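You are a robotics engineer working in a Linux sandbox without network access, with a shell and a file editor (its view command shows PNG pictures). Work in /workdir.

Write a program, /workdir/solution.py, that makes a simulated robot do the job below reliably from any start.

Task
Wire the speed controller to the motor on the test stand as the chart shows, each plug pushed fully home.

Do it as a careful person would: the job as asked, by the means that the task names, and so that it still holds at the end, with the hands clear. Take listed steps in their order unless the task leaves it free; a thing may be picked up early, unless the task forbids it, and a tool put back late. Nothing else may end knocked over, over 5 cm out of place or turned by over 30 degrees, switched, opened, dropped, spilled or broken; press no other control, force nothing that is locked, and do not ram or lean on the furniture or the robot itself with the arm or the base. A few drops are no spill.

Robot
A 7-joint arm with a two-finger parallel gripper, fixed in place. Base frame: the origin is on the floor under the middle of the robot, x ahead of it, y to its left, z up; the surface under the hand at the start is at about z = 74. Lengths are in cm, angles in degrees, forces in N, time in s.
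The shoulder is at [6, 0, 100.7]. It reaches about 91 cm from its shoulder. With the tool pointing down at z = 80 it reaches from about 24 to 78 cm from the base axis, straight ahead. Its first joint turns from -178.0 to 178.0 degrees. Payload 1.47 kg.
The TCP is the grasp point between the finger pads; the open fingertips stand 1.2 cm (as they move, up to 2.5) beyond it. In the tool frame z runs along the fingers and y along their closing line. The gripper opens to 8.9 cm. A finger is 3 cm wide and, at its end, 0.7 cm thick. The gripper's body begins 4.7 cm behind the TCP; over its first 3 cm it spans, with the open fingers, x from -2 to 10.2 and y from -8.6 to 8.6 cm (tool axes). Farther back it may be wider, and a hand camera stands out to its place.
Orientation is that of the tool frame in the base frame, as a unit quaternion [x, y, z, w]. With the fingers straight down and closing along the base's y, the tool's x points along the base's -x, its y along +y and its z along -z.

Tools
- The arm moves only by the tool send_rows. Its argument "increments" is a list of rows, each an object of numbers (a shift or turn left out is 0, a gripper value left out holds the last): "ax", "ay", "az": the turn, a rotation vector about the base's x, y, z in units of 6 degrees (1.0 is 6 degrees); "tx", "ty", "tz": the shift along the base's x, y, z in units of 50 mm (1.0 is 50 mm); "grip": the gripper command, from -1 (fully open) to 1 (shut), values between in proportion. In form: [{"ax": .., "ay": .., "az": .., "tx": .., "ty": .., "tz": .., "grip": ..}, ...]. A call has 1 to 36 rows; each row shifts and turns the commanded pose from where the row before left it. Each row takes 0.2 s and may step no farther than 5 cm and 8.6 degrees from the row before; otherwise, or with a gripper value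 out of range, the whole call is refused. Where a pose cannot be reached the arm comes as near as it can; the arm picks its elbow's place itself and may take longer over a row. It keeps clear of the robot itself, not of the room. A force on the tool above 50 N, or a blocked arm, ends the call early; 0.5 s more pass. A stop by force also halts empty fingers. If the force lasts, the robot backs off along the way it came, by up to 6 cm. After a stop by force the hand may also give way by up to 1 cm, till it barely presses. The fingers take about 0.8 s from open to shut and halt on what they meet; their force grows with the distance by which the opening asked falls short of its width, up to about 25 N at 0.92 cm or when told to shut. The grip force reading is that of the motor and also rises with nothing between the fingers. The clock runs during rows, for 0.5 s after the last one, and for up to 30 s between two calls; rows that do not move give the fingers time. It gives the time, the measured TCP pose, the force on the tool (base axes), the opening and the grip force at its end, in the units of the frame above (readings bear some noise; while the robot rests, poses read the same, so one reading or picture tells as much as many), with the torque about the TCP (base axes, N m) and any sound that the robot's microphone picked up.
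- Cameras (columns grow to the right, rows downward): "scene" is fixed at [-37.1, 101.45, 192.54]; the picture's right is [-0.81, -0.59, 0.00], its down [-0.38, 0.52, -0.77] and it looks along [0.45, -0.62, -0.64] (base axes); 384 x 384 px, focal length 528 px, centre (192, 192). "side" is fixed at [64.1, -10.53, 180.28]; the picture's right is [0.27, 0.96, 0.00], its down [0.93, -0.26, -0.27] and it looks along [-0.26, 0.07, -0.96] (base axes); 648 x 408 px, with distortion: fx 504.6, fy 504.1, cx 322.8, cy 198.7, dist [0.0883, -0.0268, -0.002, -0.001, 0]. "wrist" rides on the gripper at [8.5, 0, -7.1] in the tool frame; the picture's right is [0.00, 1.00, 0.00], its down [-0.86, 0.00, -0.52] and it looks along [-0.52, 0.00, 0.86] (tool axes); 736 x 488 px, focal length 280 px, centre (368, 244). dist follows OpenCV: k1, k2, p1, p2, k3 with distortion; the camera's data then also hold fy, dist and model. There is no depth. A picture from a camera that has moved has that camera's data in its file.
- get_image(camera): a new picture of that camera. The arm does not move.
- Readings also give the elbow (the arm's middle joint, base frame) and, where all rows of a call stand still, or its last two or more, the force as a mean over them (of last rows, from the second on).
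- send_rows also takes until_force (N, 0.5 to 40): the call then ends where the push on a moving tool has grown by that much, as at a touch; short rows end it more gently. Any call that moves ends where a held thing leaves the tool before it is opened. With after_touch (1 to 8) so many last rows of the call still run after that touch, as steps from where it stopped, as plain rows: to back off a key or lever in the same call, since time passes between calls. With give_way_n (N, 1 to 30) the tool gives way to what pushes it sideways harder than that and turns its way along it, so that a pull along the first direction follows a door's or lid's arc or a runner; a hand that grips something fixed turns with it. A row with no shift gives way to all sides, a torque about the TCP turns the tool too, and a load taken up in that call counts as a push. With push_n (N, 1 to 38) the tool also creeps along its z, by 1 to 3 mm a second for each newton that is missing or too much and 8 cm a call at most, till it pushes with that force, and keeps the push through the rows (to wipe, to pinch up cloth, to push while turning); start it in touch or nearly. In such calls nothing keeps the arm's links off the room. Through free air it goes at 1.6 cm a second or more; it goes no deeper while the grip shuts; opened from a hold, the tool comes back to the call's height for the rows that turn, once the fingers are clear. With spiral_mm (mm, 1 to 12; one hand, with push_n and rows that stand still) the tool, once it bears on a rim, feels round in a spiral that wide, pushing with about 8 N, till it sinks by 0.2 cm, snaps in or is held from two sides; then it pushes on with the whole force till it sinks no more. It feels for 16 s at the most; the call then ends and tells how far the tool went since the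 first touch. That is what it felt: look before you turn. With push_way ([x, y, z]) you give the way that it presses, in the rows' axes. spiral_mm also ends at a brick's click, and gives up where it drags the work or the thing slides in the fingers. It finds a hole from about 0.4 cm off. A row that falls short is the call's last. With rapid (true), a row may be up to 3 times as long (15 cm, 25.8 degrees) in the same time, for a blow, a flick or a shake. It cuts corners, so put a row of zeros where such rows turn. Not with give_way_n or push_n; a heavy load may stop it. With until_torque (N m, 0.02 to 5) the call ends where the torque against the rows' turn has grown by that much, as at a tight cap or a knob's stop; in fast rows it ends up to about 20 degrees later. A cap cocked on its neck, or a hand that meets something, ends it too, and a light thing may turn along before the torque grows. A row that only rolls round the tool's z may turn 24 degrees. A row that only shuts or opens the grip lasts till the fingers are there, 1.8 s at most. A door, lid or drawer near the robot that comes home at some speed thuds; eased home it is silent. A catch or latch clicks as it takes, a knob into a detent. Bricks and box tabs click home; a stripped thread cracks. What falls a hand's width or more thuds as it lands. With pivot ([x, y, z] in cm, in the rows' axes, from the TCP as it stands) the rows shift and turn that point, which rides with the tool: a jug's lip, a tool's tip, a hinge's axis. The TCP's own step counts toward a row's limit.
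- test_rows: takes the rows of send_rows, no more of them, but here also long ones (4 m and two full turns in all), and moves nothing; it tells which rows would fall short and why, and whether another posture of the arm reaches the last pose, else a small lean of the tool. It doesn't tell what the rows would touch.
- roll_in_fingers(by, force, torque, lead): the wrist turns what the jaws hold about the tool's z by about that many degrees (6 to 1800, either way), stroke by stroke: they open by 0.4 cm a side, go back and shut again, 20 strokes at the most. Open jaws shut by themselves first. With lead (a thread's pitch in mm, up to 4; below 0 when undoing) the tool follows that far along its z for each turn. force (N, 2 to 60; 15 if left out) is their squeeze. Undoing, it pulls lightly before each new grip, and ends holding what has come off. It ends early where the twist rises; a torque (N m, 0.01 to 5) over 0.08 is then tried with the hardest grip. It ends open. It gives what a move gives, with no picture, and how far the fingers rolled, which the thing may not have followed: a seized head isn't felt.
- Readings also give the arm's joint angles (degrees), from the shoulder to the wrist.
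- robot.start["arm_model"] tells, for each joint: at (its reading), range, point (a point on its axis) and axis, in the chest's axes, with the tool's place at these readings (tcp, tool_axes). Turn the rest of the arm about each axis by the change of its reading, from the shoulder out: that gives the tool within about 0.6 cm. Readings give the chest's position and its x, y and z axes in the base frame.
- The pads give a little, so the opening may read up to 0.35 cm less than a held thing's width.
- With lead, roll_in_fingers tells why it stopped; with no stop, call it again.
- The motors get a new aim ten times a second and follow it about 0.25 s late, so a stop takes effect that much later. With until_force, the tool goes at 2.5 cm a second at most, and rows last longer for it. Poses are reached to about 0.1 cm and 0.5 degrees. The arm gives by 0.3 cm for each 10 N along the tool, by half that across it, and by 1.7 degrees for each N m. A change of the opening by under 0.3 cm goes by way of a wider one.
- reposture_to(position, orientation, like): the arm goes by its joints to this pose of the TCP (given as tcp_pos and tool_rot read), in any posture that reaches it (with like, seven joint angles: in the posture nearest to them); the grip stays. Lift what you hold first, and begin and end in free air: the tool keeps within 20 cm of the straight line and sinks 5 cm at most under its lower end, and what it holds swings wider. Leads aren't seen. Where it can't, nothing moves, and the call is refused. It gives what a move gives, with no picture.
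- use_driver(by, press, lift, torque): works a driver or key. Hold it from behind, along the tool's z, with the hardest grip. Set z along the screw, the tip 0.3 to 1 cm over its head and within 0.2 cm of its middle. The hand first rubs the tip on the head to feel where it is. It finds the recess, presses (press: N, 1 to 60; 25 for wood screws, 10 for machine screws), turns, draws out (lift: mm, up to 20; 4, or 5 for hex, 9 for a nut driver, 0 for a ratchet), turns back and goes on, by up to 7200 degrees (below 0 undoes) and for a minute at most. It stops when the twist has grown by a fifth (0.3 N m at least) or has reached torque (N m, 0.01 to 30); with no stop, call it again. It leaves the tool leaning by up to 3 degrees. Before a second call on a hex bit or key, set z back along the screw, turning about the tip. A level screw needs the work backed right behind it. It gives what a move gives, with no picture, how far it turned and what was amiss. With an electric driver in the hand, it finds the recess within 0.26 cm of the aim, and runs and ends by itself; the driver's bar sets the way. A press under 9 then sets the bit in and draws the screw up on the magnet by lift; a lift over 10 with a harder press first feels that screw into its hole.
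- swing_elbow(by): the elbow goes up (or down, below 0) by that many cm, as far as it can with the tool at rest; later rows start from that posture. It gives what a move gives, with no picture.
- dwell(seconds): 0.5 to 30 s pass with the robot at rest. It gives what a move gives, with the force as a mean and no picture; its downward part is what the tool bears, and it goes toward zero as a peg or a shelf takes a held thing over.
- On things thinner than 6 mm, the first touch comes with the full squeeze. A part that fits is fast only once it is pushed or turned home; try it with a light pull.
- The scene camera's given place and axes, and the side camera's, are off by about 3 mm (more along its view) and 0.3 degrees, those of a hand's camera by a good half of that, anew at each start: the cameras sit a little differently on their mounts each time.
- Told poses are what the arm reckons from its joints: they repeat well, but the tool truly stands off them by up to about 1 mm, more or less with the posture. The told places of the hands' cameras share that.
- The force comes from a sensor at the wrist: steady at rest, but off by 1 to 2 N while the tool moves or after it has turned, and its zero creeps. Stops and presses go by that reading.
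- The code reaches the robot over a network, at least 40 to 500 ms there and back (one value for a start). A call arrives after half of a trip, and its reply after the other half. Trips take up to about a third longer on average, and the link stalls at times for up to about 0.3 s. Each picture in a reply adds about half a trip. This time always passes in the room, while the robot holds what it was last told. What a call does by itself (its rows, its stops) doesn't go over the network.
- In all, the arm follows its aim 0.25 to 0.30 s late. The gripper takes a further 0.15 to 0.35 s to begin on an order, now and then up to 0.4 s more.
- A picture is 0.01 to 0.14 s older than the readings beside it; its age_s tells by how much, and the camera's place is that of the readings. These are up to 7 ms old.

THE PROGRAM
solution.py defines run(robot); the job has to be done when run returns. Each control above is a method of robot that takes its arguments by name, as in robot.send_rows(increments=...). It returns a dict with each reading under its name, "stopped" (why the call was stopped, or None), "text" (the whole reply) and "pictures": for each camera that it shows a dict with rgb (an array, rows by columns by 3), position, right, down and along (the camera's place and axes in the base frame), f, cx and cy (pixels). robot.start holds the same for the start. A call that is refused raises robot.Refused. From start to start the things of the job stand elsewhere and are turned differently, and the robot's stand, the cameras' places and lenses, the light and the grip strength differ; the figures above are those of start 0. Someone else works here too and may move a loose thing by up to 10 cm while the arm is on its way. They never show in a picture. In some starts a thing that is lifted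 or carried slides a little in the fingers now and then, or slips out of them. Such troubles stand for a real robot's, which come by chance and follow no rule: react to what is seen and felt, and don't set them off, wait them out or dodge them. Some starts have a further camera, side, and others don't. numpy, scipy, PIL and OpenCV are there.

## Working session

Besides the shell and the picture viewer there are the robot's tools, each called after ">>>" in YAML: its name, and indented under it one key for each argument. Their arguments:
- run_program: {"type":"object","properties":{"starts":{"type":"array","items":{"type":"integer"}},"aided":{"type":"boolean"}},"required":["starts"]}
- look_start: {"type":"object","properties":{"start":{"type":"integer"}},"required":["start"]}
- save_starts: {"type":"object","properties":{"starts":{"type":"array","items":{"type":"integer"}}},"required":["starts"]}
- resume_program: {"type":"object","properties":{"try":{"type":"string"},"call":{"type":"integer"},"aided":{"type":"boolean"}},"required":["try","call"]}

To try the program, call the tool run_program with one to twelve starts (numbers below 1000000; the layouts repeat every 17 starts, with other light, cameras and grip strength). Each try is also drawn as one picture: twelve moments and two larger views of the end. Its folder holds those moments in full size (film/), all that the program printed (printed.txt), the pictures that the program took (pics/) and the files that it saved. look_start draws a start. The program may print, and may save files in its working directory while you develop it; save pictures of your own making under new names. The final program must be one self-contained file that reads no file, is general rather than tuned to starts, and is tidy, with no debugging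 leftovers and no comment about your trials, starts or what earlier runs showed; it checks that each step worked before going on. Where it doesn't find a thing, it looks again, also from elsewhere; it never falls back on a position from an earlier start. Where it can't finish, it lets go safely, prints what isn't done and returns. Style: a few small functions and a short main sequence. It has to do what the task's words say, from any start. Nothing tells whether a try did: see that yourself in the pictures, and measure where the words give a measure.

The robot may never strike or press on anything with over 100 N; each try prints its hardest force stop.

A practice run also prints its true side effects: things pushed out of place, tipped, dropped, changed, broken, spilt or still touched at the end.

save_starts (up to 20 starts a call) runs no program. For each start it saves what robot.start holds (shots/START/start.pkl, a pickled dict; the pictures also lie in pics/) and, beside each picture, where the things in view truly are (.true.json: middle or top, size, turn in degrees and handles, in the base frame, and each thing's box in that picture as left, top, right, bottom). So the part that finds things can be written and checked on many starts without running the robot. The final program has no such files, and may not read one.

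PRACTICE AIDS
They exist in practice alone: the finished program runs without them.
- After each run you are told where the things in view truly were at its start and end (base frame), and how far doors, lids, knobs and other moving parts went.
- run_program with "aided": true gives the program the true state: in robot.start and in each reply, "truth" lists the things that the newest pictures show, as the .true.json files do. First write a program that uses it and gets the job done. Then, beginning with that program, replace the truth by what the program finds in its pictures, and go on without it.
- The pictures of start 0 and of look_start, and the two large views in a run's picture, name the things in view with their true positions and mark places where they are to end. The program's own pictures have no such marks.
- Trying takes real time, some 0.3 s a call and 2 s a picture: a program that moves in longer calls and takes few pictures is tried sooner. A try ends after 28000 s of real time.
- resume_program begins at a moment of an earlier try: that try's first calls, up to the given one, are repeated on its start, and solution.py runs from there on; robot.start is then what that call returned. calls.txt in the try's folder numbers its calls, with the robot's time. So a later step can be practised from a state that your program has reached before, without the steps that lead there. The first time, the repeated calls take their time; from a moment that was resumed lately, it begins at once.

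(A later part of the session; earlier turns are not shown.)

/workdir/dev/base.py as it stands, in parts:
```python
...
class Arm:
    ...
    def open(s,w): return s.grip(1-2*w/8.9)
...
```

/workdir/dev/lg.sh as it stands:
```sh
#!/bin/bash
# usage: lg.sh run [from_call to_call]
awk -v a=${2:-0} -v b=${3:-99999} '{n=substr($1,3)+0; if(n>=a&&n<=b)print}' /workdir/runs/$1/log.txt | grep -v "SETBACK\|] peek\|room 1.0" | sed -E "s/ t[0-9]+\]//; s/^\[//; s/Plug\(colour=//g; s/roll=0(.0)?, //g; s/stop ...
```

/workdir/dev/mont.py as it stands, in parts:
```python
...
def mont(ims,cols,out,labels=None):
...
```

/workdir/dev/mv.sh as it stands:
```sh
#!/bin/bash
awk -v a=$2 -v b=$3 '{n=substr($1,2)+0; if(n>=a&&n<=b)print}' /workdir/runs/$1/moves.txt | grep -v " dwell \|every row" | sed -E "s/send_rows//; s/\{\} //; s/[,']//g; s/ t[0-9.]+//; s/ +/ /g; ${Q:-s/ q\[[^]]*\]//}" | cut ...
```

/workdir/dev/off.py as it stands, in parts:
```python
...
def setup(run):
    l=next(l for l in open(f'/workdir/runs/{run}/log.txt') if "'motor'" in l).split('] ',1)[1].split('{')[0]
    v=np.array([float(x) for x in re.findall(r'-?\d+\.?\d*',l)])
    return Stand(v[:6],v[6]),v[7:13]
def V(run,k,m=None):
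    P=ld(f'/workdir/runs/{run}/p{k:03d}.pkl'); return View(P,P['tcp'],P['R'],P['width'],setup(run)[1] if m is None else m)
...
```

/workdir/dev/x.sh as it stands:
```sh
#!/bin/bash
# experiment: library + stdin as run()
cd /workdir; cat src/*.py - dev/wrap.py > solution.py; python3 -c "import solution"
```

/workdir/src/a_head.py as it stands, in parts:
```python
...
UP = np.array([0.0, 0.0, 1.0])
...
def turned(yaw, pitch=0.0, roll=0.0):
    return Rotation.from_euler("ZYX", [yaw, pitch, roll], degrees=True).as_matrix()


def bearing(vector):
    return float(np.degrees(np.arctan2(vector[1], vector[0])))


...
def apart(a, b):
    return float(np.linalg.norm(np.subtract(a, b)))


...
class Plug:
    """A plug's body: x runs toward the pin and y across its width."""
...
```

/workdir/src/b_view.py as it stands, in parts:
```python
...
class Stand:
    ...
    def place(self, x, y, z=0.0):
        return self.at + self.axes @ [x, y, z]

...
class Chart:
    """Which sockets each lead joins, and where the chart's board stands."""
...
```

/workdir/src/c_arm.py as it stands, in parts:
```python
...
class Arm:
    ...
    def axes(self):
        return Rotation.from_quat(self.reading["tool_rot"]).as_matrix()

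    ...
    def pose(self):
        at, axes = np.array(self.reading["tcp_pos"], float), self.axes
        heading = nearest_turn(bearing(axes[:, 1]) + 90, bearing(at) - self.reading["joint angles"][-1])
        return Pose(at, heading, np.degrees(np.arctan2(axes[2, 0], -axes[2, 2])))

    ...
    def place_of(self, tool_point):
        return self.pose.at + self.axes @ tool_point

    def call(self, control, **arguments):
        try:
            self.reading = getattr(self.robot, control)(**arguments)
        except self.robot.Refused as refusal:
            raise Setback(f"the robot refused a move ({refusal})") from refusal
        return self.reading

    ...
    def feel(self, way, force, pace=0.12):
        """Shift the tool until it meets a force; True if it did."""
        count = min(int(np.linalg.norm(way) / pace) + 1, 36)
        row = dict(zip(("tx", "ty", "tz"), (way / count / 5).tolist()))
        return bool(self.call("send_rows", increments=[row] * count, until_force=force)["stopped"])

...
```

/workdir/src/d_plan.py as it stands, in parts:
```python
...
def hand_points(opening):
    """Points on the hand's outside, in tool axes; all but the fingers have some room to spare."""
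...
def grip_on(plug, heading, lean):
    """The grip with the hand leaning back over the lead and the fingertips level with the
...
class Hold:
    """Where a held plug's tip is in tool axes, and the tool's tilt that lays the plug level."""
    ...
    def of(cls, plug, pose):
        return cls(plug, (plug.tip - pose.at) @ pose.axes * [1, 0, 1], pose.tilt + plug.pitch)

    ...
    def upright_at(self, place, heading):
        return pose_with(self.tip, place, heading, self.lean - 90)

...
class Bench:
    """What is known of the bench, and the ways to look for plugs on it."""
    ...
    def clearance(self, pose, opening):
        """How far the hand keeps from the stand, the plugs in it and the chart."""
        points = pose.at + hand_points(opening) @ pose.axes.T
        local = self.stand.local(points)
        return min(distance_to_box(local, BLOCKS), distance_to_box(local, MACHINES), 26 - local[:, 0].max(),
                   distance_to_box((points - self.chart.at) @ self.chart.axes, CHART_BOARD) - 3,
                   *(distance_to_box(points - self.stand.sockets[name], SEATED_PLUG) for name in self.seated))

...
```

```bash
cd /workdir && cat > dev/rg.py <<'E'
import sys,glob,re
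num=lambda s:[float(x) for x in re.findall(r'-?\d+\.?\d*(?:e-?\d+)?',s)]
for r in sorted(glob.glob(f'/workdir/runs/{sys.argv[1]}*'),key=lambda s:int(s.split('start')[-1])):
    out=''
    for l in open(r+'/log.txt'):
        c=l[1:].split()[0] if l.startswith('[c') else ''
        if '=====' in l: w=l.split('=====')[1].split(); out+=f" | {c}{'K' if w[0]=='black' else w[0][0].upper()}{w[1]}"
        if 'examined' in l: v=num(l.split('at=')[1]); ex=f"({v[7]:.0f},{v[8]:.0f},{(v[3]+180)%360-180:.0f}{'' if abs(v[4])<10 else f',p{v[4]:.0f}'})"
        if '] reach' in l:
            lean=l.split()[-1]
            if lean not in('55','48') or len(sys.argv)>2: out+=f" {ex}L{lean}"
        if '] regrip' in l: v=num(l.split('regrip')[1]); out+=f" R({v[0]:.0f},{v[1]:.0f},{v[3]:.0f})"
        if 'pushed' in l: out+=' ok' if 'True' in l else ' X'
        if 'raised' in l: out+=' !'+re.sub(r'the |\w+ plug (is|was|did) |stopped in row \d+: ','',l.split('raised ')[1].strip())[:12]
        if 'HEARD' in l: out+=' '+l.split('heard:')[1].strip("']\n ").upper()
    print(r.split('start')[-1],out)
E
python3 dev/rg.py 008
```

```text
0  | c31K2 ok | c65K1 (-6,11,97)L-20 R(-13,8,105) ok | c109B2 X R(-16,-14,-150) X R(-16,-14,-150) X R(-16,-14,-150) X !not snap in | c215B2 ok !arm fell sho !arm fell sho | c254B1 !arm fell sho !arm fell sho POP, THUD THUD, THUD !not in finge | c278Y2 !robot refuse ok | c315Y1 ok !arm fell sho | c353O2 !arm fell sho !arm fell sho (-3,-38,-146)L0 R(-7,-40,-135) ok | c395O1 ok POP | c432B1 !not in finge | c456B1 !robot refuse !not in finge
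1  !robot refuse | c30K2 (3,29,155)L0 R(-7,32,165) ok | c69K1 ok | c121B2 (-8,-14,-171)L0 R(-16,-16,-150) !force on too | c148B2 (-9,-15,-149)L0 R(-16,-16,-150) !not in finge | c178B2 (-11,-15,-152)L0 R(-16,-16,-150) !not in finge | c208O2 (-6,-32,-170)L0 R(-12,-32,-165) ok | c251O1 R(-16,-20,-135) R(-16,-20,-135) !not in finge | c322O1 R(-15,-24,-135) R(-15,-24,-135) R(-15,-24,-135) !not snap in | c418Y2 ok | c454Y1 ok | c490B2 (-8,-15,-136)L0 R(-16,-14,-135) R(-16,-14,-135) ok | c572B1 (3,-23,-118)L0 R(-15,-20,-120) ok !arm fell sho !arm fell sho | c616O1 !arm fell sho !arm fell sho !robot refuse POP !robot refuse POP ok | c680O1 POP ok
2  | c32K2 (1,30,-149)L0 R(-4,30,-120) ok | c72K1 (-6,20,83,p25)L0 R(-13,8,105) ok | c118B2 (-13,-14,-151)L0 R(-16,-16,-150) !not in finge | c158B2 !held thing l | c190B2 (-13,-8,-171)L0 R(-16,-10,-135) ok | c231Y2 ok | c282Y1 ok !arm fell sho | c320O2 !arm fell sho !arm fell sho X R(-14,-22,-180) !not in finge | c367O2 X R(-14,-22,-180) X R(-14,-22,-180) X R(-14,-22,-180) ok | c471O1 POP ok | c521O1 ok POP | c558B1 (-10,-15,-146)L0 R(-15,-18,-120) ok !arm fell sho !arm fell sho !arm fell sho !arm fell sho POP
3  | c31K2 (-14,19,170)L0 R(-15,24,150) ok | c70K1 ok | c106B2 ok | c143B1 ok | c179O2 !arm fell sho ok | c216O1 (-9,-23,-145,p23)L0 R(-12,-28,-135) !not in finge | c246O1 (-9,-26,-134,p24)L0 R(-12,-28,-135) X R(-16,-20,-135) X R(-16,-20,-135) X R(-16,-20,-135) !not snap in | c390Y2 (-0,44,-174)L0 R(-7,40,180) ok | c432Y1 ok | c469O1 (-16,-1,71,p26)L0 R(-16,-6,120) !not in finge | c500O1 (-17,-4,100,p30)L0 R(-14,-2,105) !not in finge
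4  | c31K2 (0,28,175)L0 R(-7,30,165) ok | c70K1 X R(-13,8,105) ok | c166B2 (-7,-14,172)L0 R(-14,-20,-180) R(-16,-14,-150) R(-16,-14,-150) R(-16,-14,-150) !not snap in | c254B2 !no found tha | c280B2 !no found tha | c298O2 ok | c333O1 ok | c370Y2 ok | c407Y1 ok | c444B2 (-14,-10,-164)L0 !fingers came | c466B2 (-14,-10,-164,p10)L0 !fingers came
5  | c32K2 (-9,31,-174)L0 R(-14,26,165) !force on too | c58K2 !no found tha | c126K2 !no found tha | c194B2 ok | c239B1 ok | c279Y2 ok | c316Y1 ok | c352O2 ok | c406O1 POP ok | c489O1 POP ok | c522K2 (-14,25,151)L0 !fingers came | c576K2 !no found tha | c636O1 ok
7  | c32K2 ok | c84K1 (-8,-2,-168,p11)L0 R(-16,-10,-135) !not in finge | c115K1 (-11,-6,-144,p23)L0 R(-16,-10,-135) !not in finge | c147B2 (-7,-20,-149)L0 R(-16,-16,-150) ok | c189B1 (-11,-21,-163,p14)L0 R(-16,-18,-150) ok | c231O2 ok | c268O1 ok | c304Y2 ok | c340Y1 !robot refuse ok | c377K1 (-10,-4,-153,p23)L0 R(-16,-10,-135) X R(-16,-10,-135) X R(-16,-10,-135) X R(-16,-10,-135) !not snap in | c519K1 THUD ok
9  | c31K2 ok | c65K1 ok | c101B2 ok | c147B1 (-13,-20,-171)L0 R(-16,-18,-150) ok !arm fell sho | c190Y2 (1,38,-152)L0 R(-7,40,180) ok | c233Y1 ok !arm fell sho !arm fell sho | c271O2 !arm fell sho !arm fell sho (-0,-42,174)L0 R(-7,-40,-165) ok | c313O1 ok
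10  | c32K2 ok | c72K1 X R(-16,2,150) ok | c132B2 (-3,-26,-142)L0 R(-7,-30,-135) ok | c174B1 (-3,-30,-124)L0 R(-16,-18,-150) ok | c216Y2 ok | c252Y1 ok | c289O2 (-5,-41,152)L0 R(-12,-40,-150) ok | c331O1 ok
11  | c31K2 ok | c65K1 POP ok | c97K1 (-6,6,-45)L0 R(-16,-10,-135) !not in finge | c136B2 !no found tha | c156B2 !no found tha | c174B2 !no found tha | c192O2 ok | c227O1 ok | c269Y2 ok | c305Y1 ok | c341K1 ok | c379B2 (-1,-30,173)L0 !fingers came | c401B2 (-1,-30,173)L0 !fingers came
12  | c32K2 (2,29,155)L0 R(-4,34,135) ok | c71K1 ok | c107B2 (-14,-20,-172)L0 R(-12,-28,-135) ok | c149B1 R(-16,-18,-150) ok | c209O2 (-5,-34,166)L0 R(-9,-36,-135) ok | c251O1 ok | c301Y2 (-3,44,-145)L0 R(-5,32,-90) ok | c358Y1 ok
13  | c33K2 (-5,25,149)L0 R(-14,22,180) R(-15,0,105) X R(-11,-2,90) !not in finge | c105K2 ok | c143K1 ok | c187B2 (-10,-18,-158)L0 R(-16,-16,-150) ok | c230B1 ok | c281Y2 ok | c318Y1 ok !arm fell sho !arm fell sho | c356O2 !arm fell sho !arm fell sho (2,-40,179)L0 R(-5,-40,-150) ok | c398O1 X R(-16,-20,-135) ok !arm fell sho
```

```bash
cd /workdir && cat > /tmp/m.py <<'E'
exec(open('dev/off.py').read())
ims=[];lab=[]
for s,c in ((1,176),(1,206),(1,320),(2,156),(3,244),(3,498),(3,528),(7,113),(7,145),(11,134)):
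    r=f'008_start{s}'
    L=[l for l in open(f'runs/{r}/moves.txt') if ' pic ' in l and int(l.split()[0][1:])<=c]
    k=int(L[-1].split()[2]); v=V(r,k); P=v.picture
    rel=[(np.round((np.array(t['centre'])-P['tcp'])@turned(bearing(P['R'][:,1])+90),1).tolist(),t['tilt']) for t in P['truth'] if 'plug' in t['name'] and apart(t['centre'],P['tcp'])<9]
    print(s,c,k,P['width'],rel)
    ims.append((255*(P['rgb'][130:430,218:518]/255)**.7).astype('u1')); lab.append(f'{s} c{c}')
mont(ims,5,'v/m.png',lab)
E
python3 /tmp/m.py; W=130 dev/mv.sh 008_start1 162 176;  W=130 dev/mv.sh 008_start3 230 244
```

```text
1 176 28 1.41 [([-2.5, 1.5, -2.2], 91)]
1 206 32 1.41 [([-5.4, 3.4, -2.2], 87)]
1 320 50 0.57 [([-7.0, 2.3, -2.3], 87), ([3.4, -0.6, -2.2], 90)]
2 156 27 1.12 [([2.8, -0.0, -2.2], 84), ([0.3, 3.4, -2.2], 93)]
3 244 38 1.39 [([-1.1, 0.5, -2.0], 69)]
3 498 80 1.52 [([3.8, -0.4, -2.2], 90)]
3 528 84 1.52 [([3.8, -0.3, -2.2], 92)]
7 113 20 1.29 [([-3.6, 1.0, -1.8], 65)]
7 145 24 1.29 [([-3.3, 0.9, -1.8], 65)]
11 134 22 1.72 [([-0.5, -0.0, -2.2], 90)]
c162 2 [32.06 -18.25 84.44] F[-0.3 0.5 0.5] w8.88 
c163 2 [32.04 -18.22 84.45] F[-0.3 0.6 0.3] w2.65 
c164 4 [32.06 -18.3 78.6] F[-0.2 0.3 0.0] w2.65 
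c166 1 [32.14 -18.27 78.51] F[0.0 0.3 0.4] w2.65 
c167 14 {until_force: 3} [32.07 -18.24 77.01] F[0.2 -0.2 0.3] w2.65 
c168 3 {until_force: 3} [32.07 -18.27 76.72] F[-0.2 0.1 0.0] w2.65 
c169 2 [32.05 -18.27 76.71] F[-0.6 0.1 -0.2] w1.11 
c171 7 {until_force: 8} [25.12 -19.51 77.88] F[0.5 0.1 0.0] w1.07 
c172 17 {until_force: 3} [25.12 -19.51 76.73] F[0.3 -0.1 0.2] w1.07 stopped in row 12: the force on the tool changed by as much as
c173 2 [25.12 -19.51 76.72] F[0.1 -0.1 -0.2] w1.41 
c174 26 {until_force: 15} [26.87 -18.53 76.85] F[0.4 -0.5 0.2] w1.41 
c175 pic 28 [([29.8 -18.5 74.6] -62.0 91)]
c176 2 [26.87 -18.48 76.85] F[0.7 -0.4 -0.3] w0.0 
c230 4 [36.91 -42.08 84.86] F[0.3 0.2 0.3] w8.88 
c231 2 [36.87 -42.09 84.87] F[0.1 -0.1 0.5] w2.61 
c232 4 [36.79 -42.03 78.76] F[-0.3 -0.2 0.4] w2.61 
c234 1 [36.79 -42.03 78.79] F[-0.2 -0.1 0.4] w2.61 
c235 14 {until_force: 3} [36.81 -42.02 77.32] F[0.1 -0.1 -0.2] w2.61 
c236 3 {until_force: 3} [36.81 -42.02 76.98] F[0.1 -0.4 0.8] w2.61 
c237 2 [36.85 -42.06 76.99] F[-0.1 -0.2 0.5] w1.09 
c239 8 {until_force: 8} [34.2 -46.49 77.84] F[0.5 0.3 0.4] w1.09 
c240 17 {until_force: 3} [34.22 -46.51 76.68] F[-0.1 -0.1 0.1] w1.09 stopped in row 12: the force on the tool changed by as much a
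c241 2 [34.21 -46.51 76.68] F[-0.3 -0.4 -0.1] w1.39 
c242 26 {until_force: 15} [35.56 -44.98 76.78] F[0.6 -0.4 1.9] w1.39 
c243 pic 38 [([36.7 -44.5 74.8] -43.0 69)]
c244 2 [35.57 -44.98 76.83] F[0.6 -0.5 1.4] w0.0 
```

View /workdir/v/m.png

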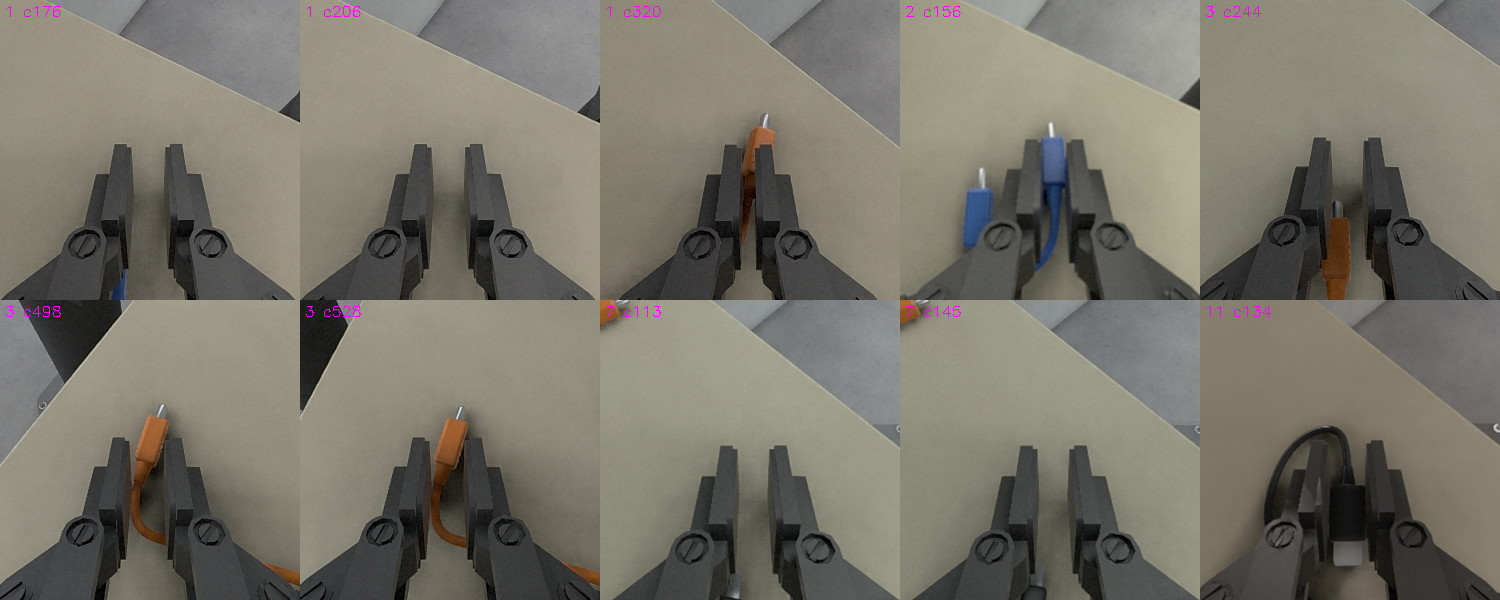

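```bash
cd /workdir && cat > dev/pv.sh <<'E'
#!/bin/bash
# pv.sh cols scale run:pic ...
c=$1; s=$2; shift 2; fs=""
for a in "$@"; do r=${a%%:*}; for k in $(echo ${a##*:} | tr ',' ' '); do fs="$fs $(ls -d /workdir/runs/$r)/p$(printf %03d $k).pkl"; done; done
GAM=${GAM:-.75} python3 /workdir/dev/mont.py $c $s $fs
E
chmod +x dev/pv.sh; dev/lg.sh 008_start7 30 113; CROP=120,20,620,360 dev/pv.sh 3 1 008_start7:9,17,21 008_start1:25 008_start3:35 008_start11:14
```

```text
c32 p8 leads {black: 15.81 blue: -20.18 yellow: 37.98 orange: -23.86}; ===== black 2
c35 p9 guesses [[-9.53 19.94] 176 0.87 [-9.81 15.78] 175 0.86 [-1.39 19.39] 183 0.52]
c42 p11 examined black  176.33 0.68 0.88 [-9.52 20.02 0.51]
c46 p11 reach -175.66 48
c53 p11 shut 1.77 0.55
c58 p12 in hand 0.98 0.05 1.77
c61 p12 shut 1.77 0.24
c63 p13 in hand 1.06 -0.07 1.77
c66 p13 shut 1.73 0.10
c68 p14 in hand 1.04 0.0 1.73
c71 p14 shut 1.73 0.12
c73 p15 in hand 1.13 0.02 1.73
c76 p16 in hand 1.15 -0.07 1.73
c77 p16 heading -89.86 52.06
c81 p16 rim [0.09 0.03 -0.14]
c82 p16 pushed motor sensor [0.14 -0.01 -0.99] True
c84 p16 ===== black 1
c89 p17 guesses [[-7.63 -1.91] 186 0.84]
c97 p19 examined black  192.00 11.08 roll=90.0 0.82 [-7.73 -1.66 1.07]
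c98 p19 reach -167.99 0
c107 p19 regrip [-16. -10. 0.85] -134.86
c113 p20 raised the black plug is not in the fingers
```

View /workdir/v/m.png

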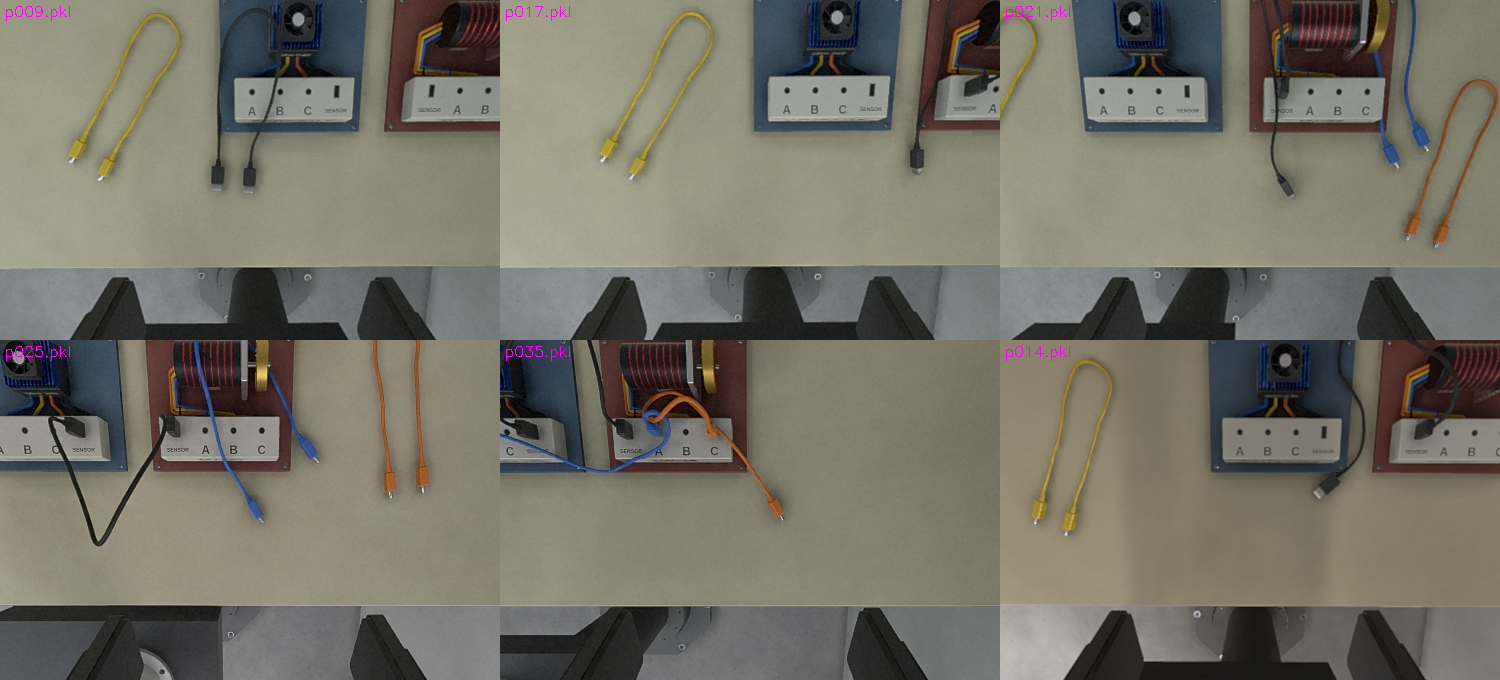

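```bash
cd /workdir && cat > dev/pitch.py <<'E'
exec(open('dev/off.py').read())
for r in sorted(glob.glob(f'/workdir/runs/{sys.argv[1]}*'),key=lambda s:int(s.split('start')[-1])):
    out=[];tag=''
    def pit(k):
        P=pickle.load(open(f'{r}/p{k:03d}.pkl','rb')); T=[t for t in P['truth'] if 'plug' in t['name'] and apart(t['centre'],P['tcp']+3*P['R'][:,2])<2.5]
        tilt=np.degrees(np.arctan2(P['R'][2,0],-P['R'][2,2]))
        return f"{90-T[0]['tilt']-(lean-tilt):.0f}" if T else '?'
    for l in open(r+'/log.txt'):
        if '] reach' in l: lean=float(l.split()[-1]); tag='';seq=[]
        if '] regrip' in l: lean=55; tag='R';seq=[]
        if 'in hand' in l: seq.append(pit(int(l.split()[1][1:])))
        if 'pushed' in l: out.append(tag+'>'.join(seq[-2:])+('' if 'True' in l else 'X'))
    print(r.split('start')[-1],':',' '.join(out))
E
python3 dev/pitch.py 008
```

```text
0 : -0>0 R0>-0 0>-0X R22>22X R24>24X R25>24X 0>-0 -0>0 0>-1 R0>-0 0>-0
1 : R-0>-0 0>-0 R-0>-0 -0>0 0>-2 R-0>-1 R-1>-2 R-2>-3 R-3>-4
2 : R0>0 R0>-0 R-0>-0 0>1 0>-3 0>-13X 0>-0X R-15>-15X R3>3X R8>8 R8>2 0>0 R0>-0
3 : R-0>0 0>-0 0>-0 -0>-0 0>-3 R15>14X R31>30X R24>24X R0>-0 0>-1
4 : R0>-0 0>0X R0>-0 0>-0 0>-0 0>-0 0>-0
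5 : 0>0 0>-2 0>-0 0>-0 0>-2 -2>1 1>-6 0>0
7 : 0>0 R6>7 R7>6 0>-0 0>-0 0>-0 0>-0 R30>29X R22>22X R28>28X 1>1
9 : 0>0 0>-0 0>0 R-0>-1 R0>0 0>-0 R0>-0 0>-1
10 : 0>-0 0>-0X R-0>-1 R0>-0 R7>6 0>-0 0>0 R0>0 0>0
11 : 0>-0 -0>2 0>-0 0>1 -0>-1 0>-0 -0>-0
12 : R-0>-0 -1>-1 R2>2 R6>6 R-0>0 1>-1 R-0>-1 0>-0
13 : R?>?X 0>0 0>-0 R-0>-1 -0>-1 0>-0 4>3 R-0>-1 -0>0X R1>1
```

```bash
cd /workdir && dev/x.sh <<'E'

def run(robot):
    arm = Arm(robot); p0 = arm.pose.at
    def st(tag):
        r = arm.reading
        T = [(t["centre"], t["tilt"]) for t in robot.get_image(camera="wrist")["truth"] if "plug" in t["name"] and apart(t["centre"], arm.place_of([0,0,3])) < 2]
        print(tag, arm.pose.at - p0, round(arm.pose.tilt,1), r["ft_force"], "SNAP" if "snap" in r["text"] else "", T)
    st("start")
    arm.feel(-2.4*UP, 3, .1); st("3N")
    arm.feel(-1.5*UP, 9, .1); st("9N")
    arm.call("send_rows", increments=[{}] * 10, push_n=9, spiral_mm=6, push_way=[0, 0, -1]); st("spiral")
    arm.call("send_rows", increments=[{}] * 15, push_n=22, give_way_n=2, push_way=[0, 0, -1]); st("give")
    arm.feel(-2*UP, 22, .1); st("22N")
E
```

```text
(no output)
```

>>> resume_program:
  try: "008_start0"
  call: 164
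  aided: true

```text
start 0: the program ran to its end; ended at 363 s after 11 calls; force stops 0; side effects: rig blue lead esc is still touched; rig blue lead is still touched; rig black lead is still touched; picture: runs/012_start0/film.png
truly, at the start (base frame, cm): motor lead middle [41.4, -27.1, 74.3]; bullet plug middle [29.6, -24.8, 74.5], turned -91.0 degrees; bullet plug middle [29.5, -29.0, 74.5], turned -91.0 degrees; motor lead middle [43.6, 29.4, 74.3]; bullet plug middle [33.1, 35.5, 74.5], turned -112.0 degrees; bullet plug middle [31.9, 31.4, 74.5], turned -112.0 degrees; motor lead middle [54.1, -36.4, 74.3]; bullet plug middle [43.2, -41.4, 74.5], turned -55.0 degrees; bullet plug middle [45.6, -44.8, 74.5], turned -55.0 degrees; sensor lead middle [44.3, 19.8, 74.3]; sensor plug middle [32.6, 18.6, 74.5], turned -74.0 degrees; sensor plug middle [33.5, 14.5, 74.5], turned -72.0 degrees
truly, at the end (base frame, cm): motor lead middle [43.8, -17.9, 79.6]; bullet plug middle [44.7, -12.2, 78.0], turned -91.0 degrees; bullet plug middle [32.9, -27.4, 74.7], turned 35.0 degrees; motor lead middle [43.6, 29.4, 74.3]; bullet plug middle [33.1, 35.5, 74.5], turned -112.0 degrees; bullet plug middle [31.9, 31.4, 74.5], turned -112.0 degrees; motor lead middle [54.1, -36.4, 74.3]; bullet plug middle [43.2, -41.4, 74.5], turned -55.0 degrees; bullet plug middle [45.6, -44.8, 74.5], turned -55.0 degrees; sensor lead middle [43.8, -7.8, 79.1]; sensor plug middle [46.1, 2.0, 77.8], turned -2.0 degrees; sensor plug middle [46.1, -9.1, 77.8], turned 180.0 degrees; wiring chart middle [71.3, -15.7, 87.3], turned -90.0 degrees
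start [0. 0. 0.] -35.3 [-0.5, -1.6, -1.3]  [([45.9, -12.4, 80.1], 22)]
3N [-0.01  0.   -1.58] -35.3 [-0.4, 0.0, 0.7]  [([45.9, -12.4, 78.6], 22)]
9N [-0.04  0.02 -1.61] -35.6 [-0.8, 0.0, 1.3]  [([45.9, -12.4, 78.5], 22)]
spiral [-1.39  0.3  -2.34] -38.2 [-0.7, -0.6, 2.1]  [([45.0, -12.2, 78.2], 43)]
give [-1.74  0.28 -2.82] -41.9 [-3.2, -0.1, 19.1]  [([44.8, -12.2, 78.0], 52)]
22N [-1.87  0.34 -2.85] -42.9 [-3.0, 0.5, 4.6]  [([44.7, -12.2, 78.0], 55)]
pics 6 setbacks 0
```

```bash
cd /workdir && dev/lg.sh 008_start4 166 279; dev/lg.sh 008_start5 32 80; dev/lg.sh 008_start11 65 156;  dev/lg.sh 008_start13 33 103
```

```text
c166 p29 ===== blue 2
c171 p30 guesses [[-7.74 -18.19] 173 0.85 [-7.22 -14.02] 172 0.84]
c178 p32 examined blue  171.94 1.08 0.85 [-7.26 -14.05 0.57]
c179 p32 reach -188.05 0
c188 p32 regrip [-14. -20. 0.55] -179.99
c194 p33 shut 1.15 0.13
c196 p34 in hand 1.36 0.45 1.15
c199 p34 shut 1.12 0.15
c201 p35 in hand 1.31 0.02 1.12
c204 p36 in hand 1.33 0.47 1.12
c205 p36 regrip [-16. -14. 0.55] -149.99
c211 p37 shut 1.12 0.23
c213 p38 in hand 1.37 -0.04 1.12
c216 p39 in hand 1.32 0.5 1.12
c217 p39 regrip [-16. -14. 0.55] -149.99
c223 p40 shut 1.12 0.15
c225 p41 in hand 1.36 -0.54 1.12
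c228 p41 shut 1.12 0.14
c230 p42 in hand 1.33 -0.02 1.12
c233 p43 in hand 1.30 0.67 1.12
c234 p43 regrip [-16. -14. 0.55] -149.99
c240 p44 shut 1.12 0.14
c242 p45 in hand 1.30 -0.64 1.12
c245 p45 shut 1.12 0.15
c247 p46 in hand 1.33 0.0 1.12
c250 p47 in hand 1.33 0.80 1.12; raised the blue plug did not snap in
c254 p47 ===== blue 2
c260 p48 guesses [[-14.26 -9.54] 197 0.63 [-11.51 -10.98] 173 0.54 [-12.39 -10.91] 174 0.52]
c267 p50 examined blue  196.03 9.86 0.62 [-14.33 -9.56 0.77]; room 0.66
c273 p52 examined blue  174.66 4.05 0.45 [-12.55 -10.91 0.63]
c279 p54 examined blue  174.56 6.08 0.45 [-12.54 -10.92 0.67]; raised no blue plug was found that can be taken

c32 p8 leads {black: 26.46 blue: -28.22 yellow: 32.81 orange: -34.79}; ===== black 2
c35 p9 guesses [[-8.41 26.47] 185 0.85 [-8.84 30.62] 185 0.84]
c42 p11 examined black  185.94 2.03 0.86 [-8.97 30.78 0.54]; room 0.99
c43 p11 reach 185.94 0
c52 p11 regrip [-14. 26. 0.5] 164.87
c56 p11 raised the force on the tool changed by as much as was asked; 
c58 p11 ===== black 2
c63 p12 guesses [[-13.7  25.24] 115 0.55]
c70 p14 examined black  290.23 -2.90 0.53 [-14.11 25.81 0.7 ]
c74 p15 guesses [[-3.72 3.71] 270 0.67 [-13.61 24.84] 476 0.55]

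c65 p13 ===== black 1
c70 p14 guesses [[-5.51 4.07] 133 0.71]
c77 p16 examined black  130.63 2.63 0.70 [-5.58 3.99 0.55]; room 0.60
c85 p16 HEARD [heard: pop]
c89 p17 in hand 1.52 0.15 1.68
c90 p17 heading 90.13 37.59
c94 p17 rim [0.03 -0.04 -0.17]
c95 p17 pushed motor sensor [-0.04 -0.16 -0.96] True
c97 p17 ===== black 1
c102 p18 guesses [[-5.59 5.52] 137 0.73]
c109 p20 examined black  315.02 -3.16 0.65 [-6.05 5.95 0.56]; room 0.90
c112 p20 reach -44.97 0
c120 p20 regrip [-16. -10. 0.5] -134.86
c126 p21 shut 1.72 0.15
c128 p22 in hand 1.31 0.57 1.72
c131 p22 shut 1.79 0.32
c134 p22 raised the black plug is not in the fingers
c136 p22 ===== blue 2
c142 p23 guesses [[-0.3  -29.66] 169 0.79 [-0.98 -33.78] 170 0.78]
c149 p25 examined blue  169.95 -0.42 0.78 [-0.32 -29.73 0.56]; room 0.79
c155 p27 examined blue  170.13 1.33 0.77 [-0.99 -33.84 0.58]; room 0.91; raised no blue plug was found that can be taken
c156 p27 ===== blue 2

c33 p8 leads {black: 28.96 blue: -21.22 yellow: 28.69 orange: -39.71}; ===== black 2
c36 p9 guesses [[-2.95 29. ] 148 0.87 [-5.08 25.38] 148 0.85]
c43 p11 examined black  148.59 -0.48 0.85 [-2.96 29.04 0.51]; room 0.88
c49 p13 examined black  149.12 0.96 0.87 [-5.1 25.4 0.52]
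c50 p13 reach 149.12 0
c59 p13 regrip [-14. 22. 0.5] 179.84
c65 p14 shut 1.67 0.20
c67 p15 in hand 1.36 -1.5 1.67
c70 p15 shut 1.67 0.10
c72 p16 in hand 1.32 None 1.67
c75 p17 in hand 1.32 -1.5 1.67
c76 p17 regrip [-15. 0. 0.5] 104.84
c82 p18 shut 1.8 0.20
c84 p19 in hand 1.36 None 1.8
c87 p20 in hand 1.37 None 1.77
c88 p20 heading 89.84 39.27
c92 p20 rim [-0.01 0.02 -1.29]
c93 p20 pushed motor sensor [-0.03 0.78 -2.03] False
c97 p21 regrip [-11. -2. 0.5] 89.84
c103 p22 raised the black plug is not in the fingers
```

```bash
cd /workdir && CROP=190,60,550,360 dev/pv.sh 4 1 008_start4:35,36,47,48 008_start5:9,12 008_start11:15,19,24 008_start13:14,16,17; W=130 dev/mv.sh 008_start5 50 57;  W=130 dev/mv.sh 008_start4 201 204
```

```text
c50 3 {until_force: 3} [52.12 32.28 76.9] F[0.1 0.1 -0.1] w3.2 
c51 2 [52.12 32.27 76.88] F[-0.1 0.2 -0.1] w1.68 
c53 8 {until_force: 8} [47.18 27.43 78.02] F[-0.7 -0.1 0.7] w1.68 
c54 17 {until_force: 3} [47.22 27.46 78.02] F[0.0 -0.1 0.9] w1.68 stopped in row 3: the force on the tool changed by as much as wa
c55 2 [47.14 27.51 78.02] F[0.1 0.0 0.2] w2.0 
c56 32 {until_force: 15} [47.3 27.49 77.82] F[0.0 -0.2 0.8] w2.0 stopped in row 12: the force on the tool changed by as much as wa
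c57 2 [47.29 27.48 77.81] F[-0.2 -0.1 -0.1] w3.0 
c201 pic 35 [([31.1 -38.6 74.6] -89.0 90) ([37.1 -36.8 74.5] -111.0 90)]
c202 11 {until_force: 8} [32.1 -30.02 85.98] F[0.4 0.2 -0.5] w1.12 
c204 pic 36 [([31.3 -30.3 82.7] -75.0 56) ([33.1 -30.6 74.7] -88.0 81)]
```

View /workdir/v/m.png

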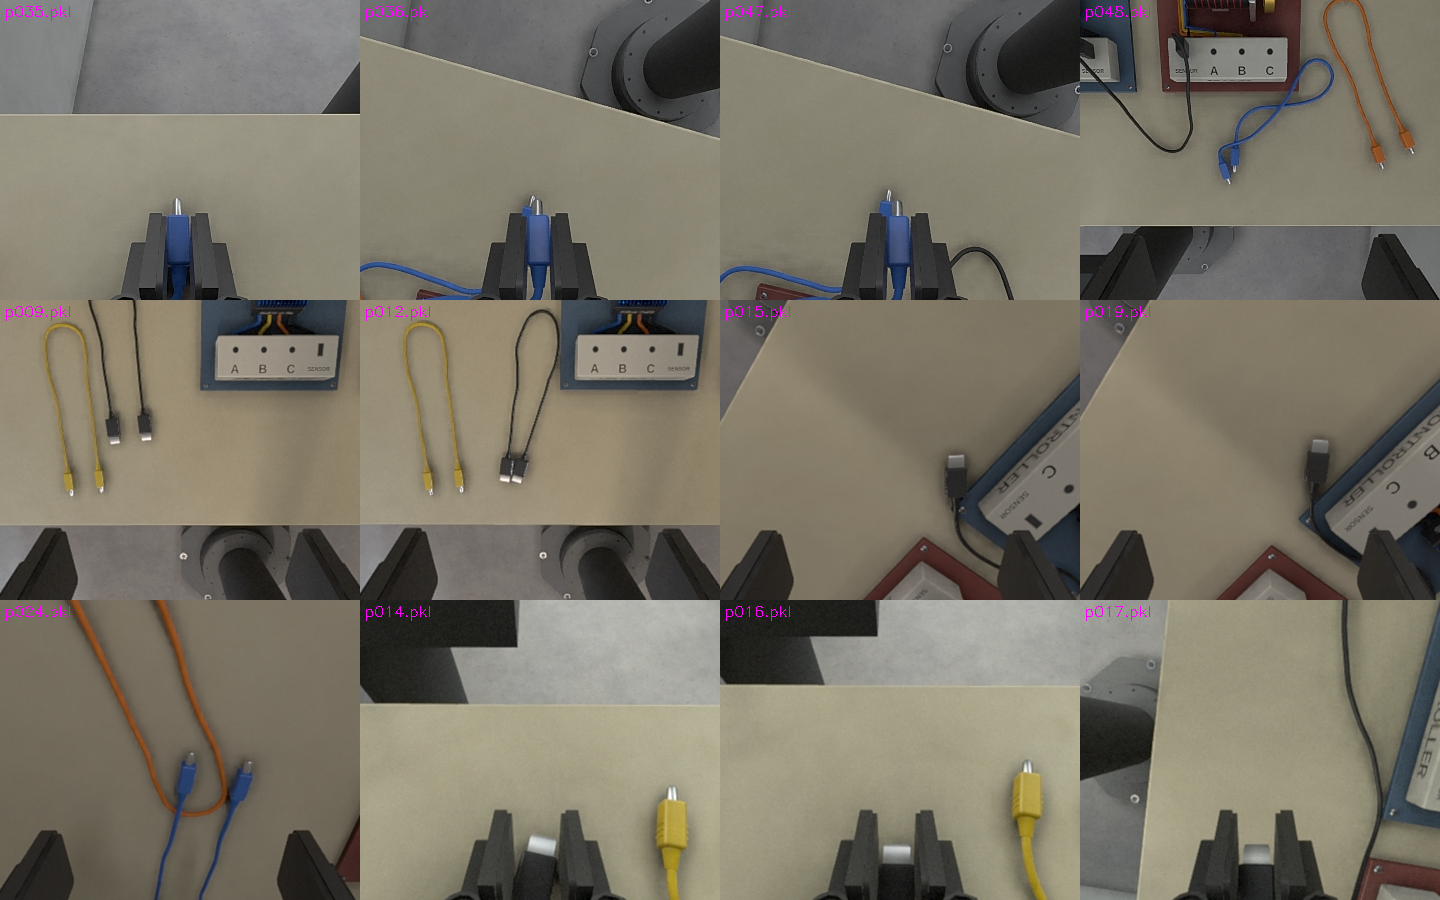

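```bash
cd /workdir && cat > dev/blk.py <<'E'
import sys,glob,re
num=lambda s:[float(x) for x in re.findall(r'-?\d+\.?\d*(?:e-?\d+)?',s)]
rows=[]
for a in sys.argv[1:]:
  for r in glob.glob(f'/workdir/runs/{a}*'):
    try: L=open(r+'/log.txt').read().split('=====')
    except FileNotFoundError: continue
    for s,t in zip(L[1:],L[2:]):
        if s.startswith(' black 2') and 'True' in s and t.startswith(' black 1') and 'examined' in t:
            g=num([l for l in s.split('\n') if 'guesses' in l][-1].split('guesses')[1]); ys=[g[1],g[5]] if len(g)>5 else [g[1]]
            v=num([l for l in s.split('\n') if 'examined' in l][-1].split('at=')[1])
            h=num([l for l in s.split('\n') if '] heading' in l][-1].split('heading')[1])[0]
            w=num([l for l in t.split('\n') if 'examined' in l][0].split('at=')[1])
            rc=[l.split()[-1] for l in t.split('\n') if '] reach' in l]
            rows.append(f"{'outer' if abs(v[8])>abs(sum(ys)/len(ys)) else 'inner'} h{h:.0f} {re.findall(r'pushed ..(.)',s)[-1]} from({v[7]:.0f},{v[8]:.0f},{v[3]%360:.0f}) -> ({w[7]:.0f},{w[8]:.0f}) yaw{w[3]%360:.0f} p{w[4]:.0f} roll{w[5]:.0f} lean{rc[:1]} {r.split('/')[-1]}")
print('\n'.join(sorted(rows)))
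E
python3 dev/blk.py 005 006 007 008
```

```text
inner h-90 m from(1,30,211) -> (-6,20) yaw83 p25 roll0 lean['0'] 008_start2
inner h90 m from(-12,18,198) -> (-6,11) yaw97 p-3 roll0 lean['-20'] 008_start0
inner h90 m from(-17,15,161) -> (-6,4) yaw131 p3 roll0 lean[] 008_start11
outer h-90 m from(-10,20,176) -> (-8,-2) yaw192 p11 roll90 lean['0'] 008_start7
outer h90 m from(-10,3,97) -> (-4,-18) yaw311 p25 roll90 lean['55'] 008_start13
outer h90 m from(-11,20,181) -> (-15,4) yaw122 p0 roll90 lean['55'] 008_start10
outer h90 m from(-14,19,170) -> (-9,-3) yaw90 p11 roll0 lean['55'] 008_start3
outer h90 m from(-18,31,206) -> (-16,5) yaw116 p16 roll0 lean['55'] 008_start9
outer h90 m from(0,28,175) -> (-13,3) yaw107 p-0 roll0 lean['55'] 008_start4
outer h90 m from(2,29,155) -> (-14,4) yaw107 p4 roll0 lean['55'] 008_start12
outer h90 m from(3,29,155) -> (-13,4) yaw104 p7 roll0 lean['55'] 008_start1
```

```bash
cd /workdir && cat > /tmp/w.py <<'E'
exec(open('dev/off.py').read())
st,_=setup('008_start1')
b=Bench.__new__(Bench); b.stand=st; b.chart=Chart.__new__(Chart); b.chart.at=st.place(28,0,10); b.chart.axes=np.eye(3)
b.seated={('motor','sensor'):0,('controller','sensor'):0}
p=Plug('orange',np.array([30,0,74.55]),180)
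for lean in (48,55,60):
  h=Hold.of(p,grip_on(p,180,lean))
  print(lean,round(h.free_length,2),'table clr',round((grip_on(p,180,lean).at+hand_points(2)@grip_on(p,180,lean).axes.T)[hand_points(2)[:,2]<-3,2].min()-74,2))
  for n in (('controller','C'),):
    print(' '.join(f"{hd}:{(q:=h.upright_at(st.sockets[n]-.7*UP,hd)).stretch:.1f}/{b.clearance(q,1.1):.1f}" for hd in (-135,-150,-158,-165,180,165,150,135,120,90,0)))
E
python3 /tmp/w.py; dev/lg.sh 008_start1 270 285; W=230 dev/mv.sh 008_start1 274 285
```

```text
48 1.06 table clr 3.06
-135:16.4/-0.4 -150:13.9/-0.0 -158:13.4/0.1 -165:13.2/0.2 180:13.3/0.5 165:14.1/0.5 150:17.0/0.5 135:21.2/0.5 120:26.1/0.5 90:35.6/0.4 0:48.5/-3.1
55 1.35 table clr 1.75
-135:17.2/-0.4 -150:14.8/-0.1 -158:14.1/0.1 -165:13.8/0.3 180:13.9/0.5 165:15.1/0.7 150:17.7/0.8 135:21.4/0.8 120:25.7/0.8 90:34.1/0.8 0:45.6/-0.4
60 1.57 table clr 0.79
-135:18.1/-0.4 -150:15.9/-0.1 -158:15.2/0.1 -165:14.9/0.4 180:14.9/0.5 165:16.2/0.7 150:18.6/1.0 135:21.8/1.0 120:25.5/1.0 90:33.0/1.0 0:43.5/0.4

c272 p41 shut 1.11 0.58
c277 p42 in hand 1.37 -0.07 1.11
c280 p43 in hand 1.29 0.02 1.07
c274 10 {until_force: 10} [37.13 -37.58 76.8] F[-0.7 1.1 4.8] w1.11 
c275 2 [37.13 -37.58 76.8] F[-0.1 0.0 4.2] w1.11 
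c277 pic 42 [([35.6 -39.6 74.5] -128.0 90)]
c278 19 {until_force: 8} [27.04 -5.03 85.8] F[0.3 -0.5 -0.2] w1.07 
c280 pic 43 [([26.3 -5.2 82.4] 16.0 55)]
c281 test "would fall short: row 3 4 5 6 (row 3: the arm would meet the robots body; short by 1.8 cm and 6.0 degrees; another posture of the arm reaches the last pose)"
c282 test would fall short: row 4 5 6 (row 4: joint 2 4 at its end (1 is at the shoulder); short by 0.1 cm and 8.0 degrees; another posture of the arm reaches the last pose)
c283 test would fall short: row 4 5 6 (row 4: joint 2 4 at its end (1 is at the shoulder); short by 0.1 cm and 8.0 degrees; another posture of the arm reaches the last pose)
c284 test would fall short: row 5 6 (row 5: joint 2 4 at its end (1 is at the shoulder); short by 0.3 cm and 33.0 degrees; another posture of the arm reaches the last pose)
c285 test would fall short: row 5 6 (row 5: joint 2 4 at its end (1 is at the shoulder); short by 0.1 cm and 28.0 degrees; another posture of the arm reaches the last pose)
```

```bash
cd /workdir && W=100 dev/lg.sh 008_start5 352 476 | grep -v "shut\|in hand\|rim"; W=100 dev/lg.sh 008_start5 636 660 | head -6;  W=100 dev/lg.sh 008_start2 471 509; W=100 dev/lg.sh 008_start3 179 228 | grep -v "shut\|in hand\|rim"
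```

```text
c352 p70 ===== orange 2
c358 p71 guesses [[-10.64 -36.61] 268 0.88 [-3.3 -18.3] 429 0.64 [-3.93 -3.52] 246 0.63 [-4.39 -13.2
c366 p73 examined orange  427.39 6.92 0.42 [-3.94 -3.41 1.47]
c374 p75 examined orange  416.12 -20.35 0.35 [-3.51 -19.25 0.83]
c382 p77 examined orange  267.74 1.46 0.86 [-10.65 -36.65 0.58]
c383 p77 reach -92.25 55
c399 p79 heading -180.12 35.01
c404 p79 pushed motor C [-0.16 0.06 -0.92] True
c406 p79 ===== orange 1
c412 p80 guesses [[-3.32 -3.56] 255 0.71 [-0.55 1.72] 414 0.68 [-3.31 -4.75] 456 0.55]
c419 p82 examined orange  415.68 13.60 0.57 [-0.87 1.1 1.42]
c427 p84 examined orange  443.40 17.87 0.42 [-3.56 -3.86 2.15]
c435 p86 examined orange  445.85 7.18 0.47 [-3.51 -3.4 2.08]
c439 p87 guesses [[-0.53 1.95] 407 0.64 [-3.65 -5.25] 462 0.60 [-3.68 -3.68] 260 0.59 [-3.4  -6.36] 
c446 p89 examined orange  416.56 16.97 0.60 [-0.86 1.15 1.48]; room 0.68
c454 p91 examined orange  443.84 17.62 0.41 [-3.58 -4.01 2.27]
c462 p93 examined orange  623.53 -21.17 0.37 [-3.46 -4.65 2.14]
c468 p95 examined orange  109.14 -15.04 0.32 [-3.68 -5.24 2.19]

c636 p128 ===== orange 1
c640 p129 guesses [[-12.01 -7.1 ] 120 0.90]
c647 p131 examined orange  119.73 -1.28 0.89 [-12.02 -7. 0.58]
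c648 p131 reach 119.73 48
c655 p131 shut 1.12 0.49

c471 p76 ===== orange 1
c477 p77 guesses [[-5.6  -6.42] 117 0.87 [-4.02 -10.3 ] 288 0.56 [-3.97 -11.83] 455 0.56]
c484 p79 examined orange  111.14 27.10 0.61 [-5.72 -6.43 1.07]; room 0.5
c492 p81 examined orange  490.14 -71.63 0.31 [-4.48 -10.98 1.15]
c500 p83 examined orange  638.76 16.36 0.31 [-4.14 -12. 1.48]
c509 p83 HEARD [heard: pop]

c179 p29 ===== orange 2
c181 p29 raised the arm fell short
c185 p30 guesses [[-11.99 -24.22] 240 0.86 [-17.61 -19.37] 225 0.80 [-4.09 -12.25] 236 0.55]
c192 p32 examined orange  225.28 2.04 0.83 [-17.7 -19.47 0.59]
c193 p32 reach -134.71 55
c209 p34 heading -180.00 34.36
c214 p34 pushed motor C [-0.07 0.01 -1.09] True
c216 p34 ===== orange 1
c221 p35 guesses [[-8.64 -23.05] 212 0.85 [-2.38 -18.61] 217 0.61]
c228 p37 examined orange  214.65 23.22 0.84 [-8.66 -23.1 1.01]
```

```bash
cd /workdir && CROP=150,0,630,300 dev/pv.sh 3 1 008_start5:50,55,71,80 008_start2:77 008_start3:20,25,30,35
```

```text
(no output)
```

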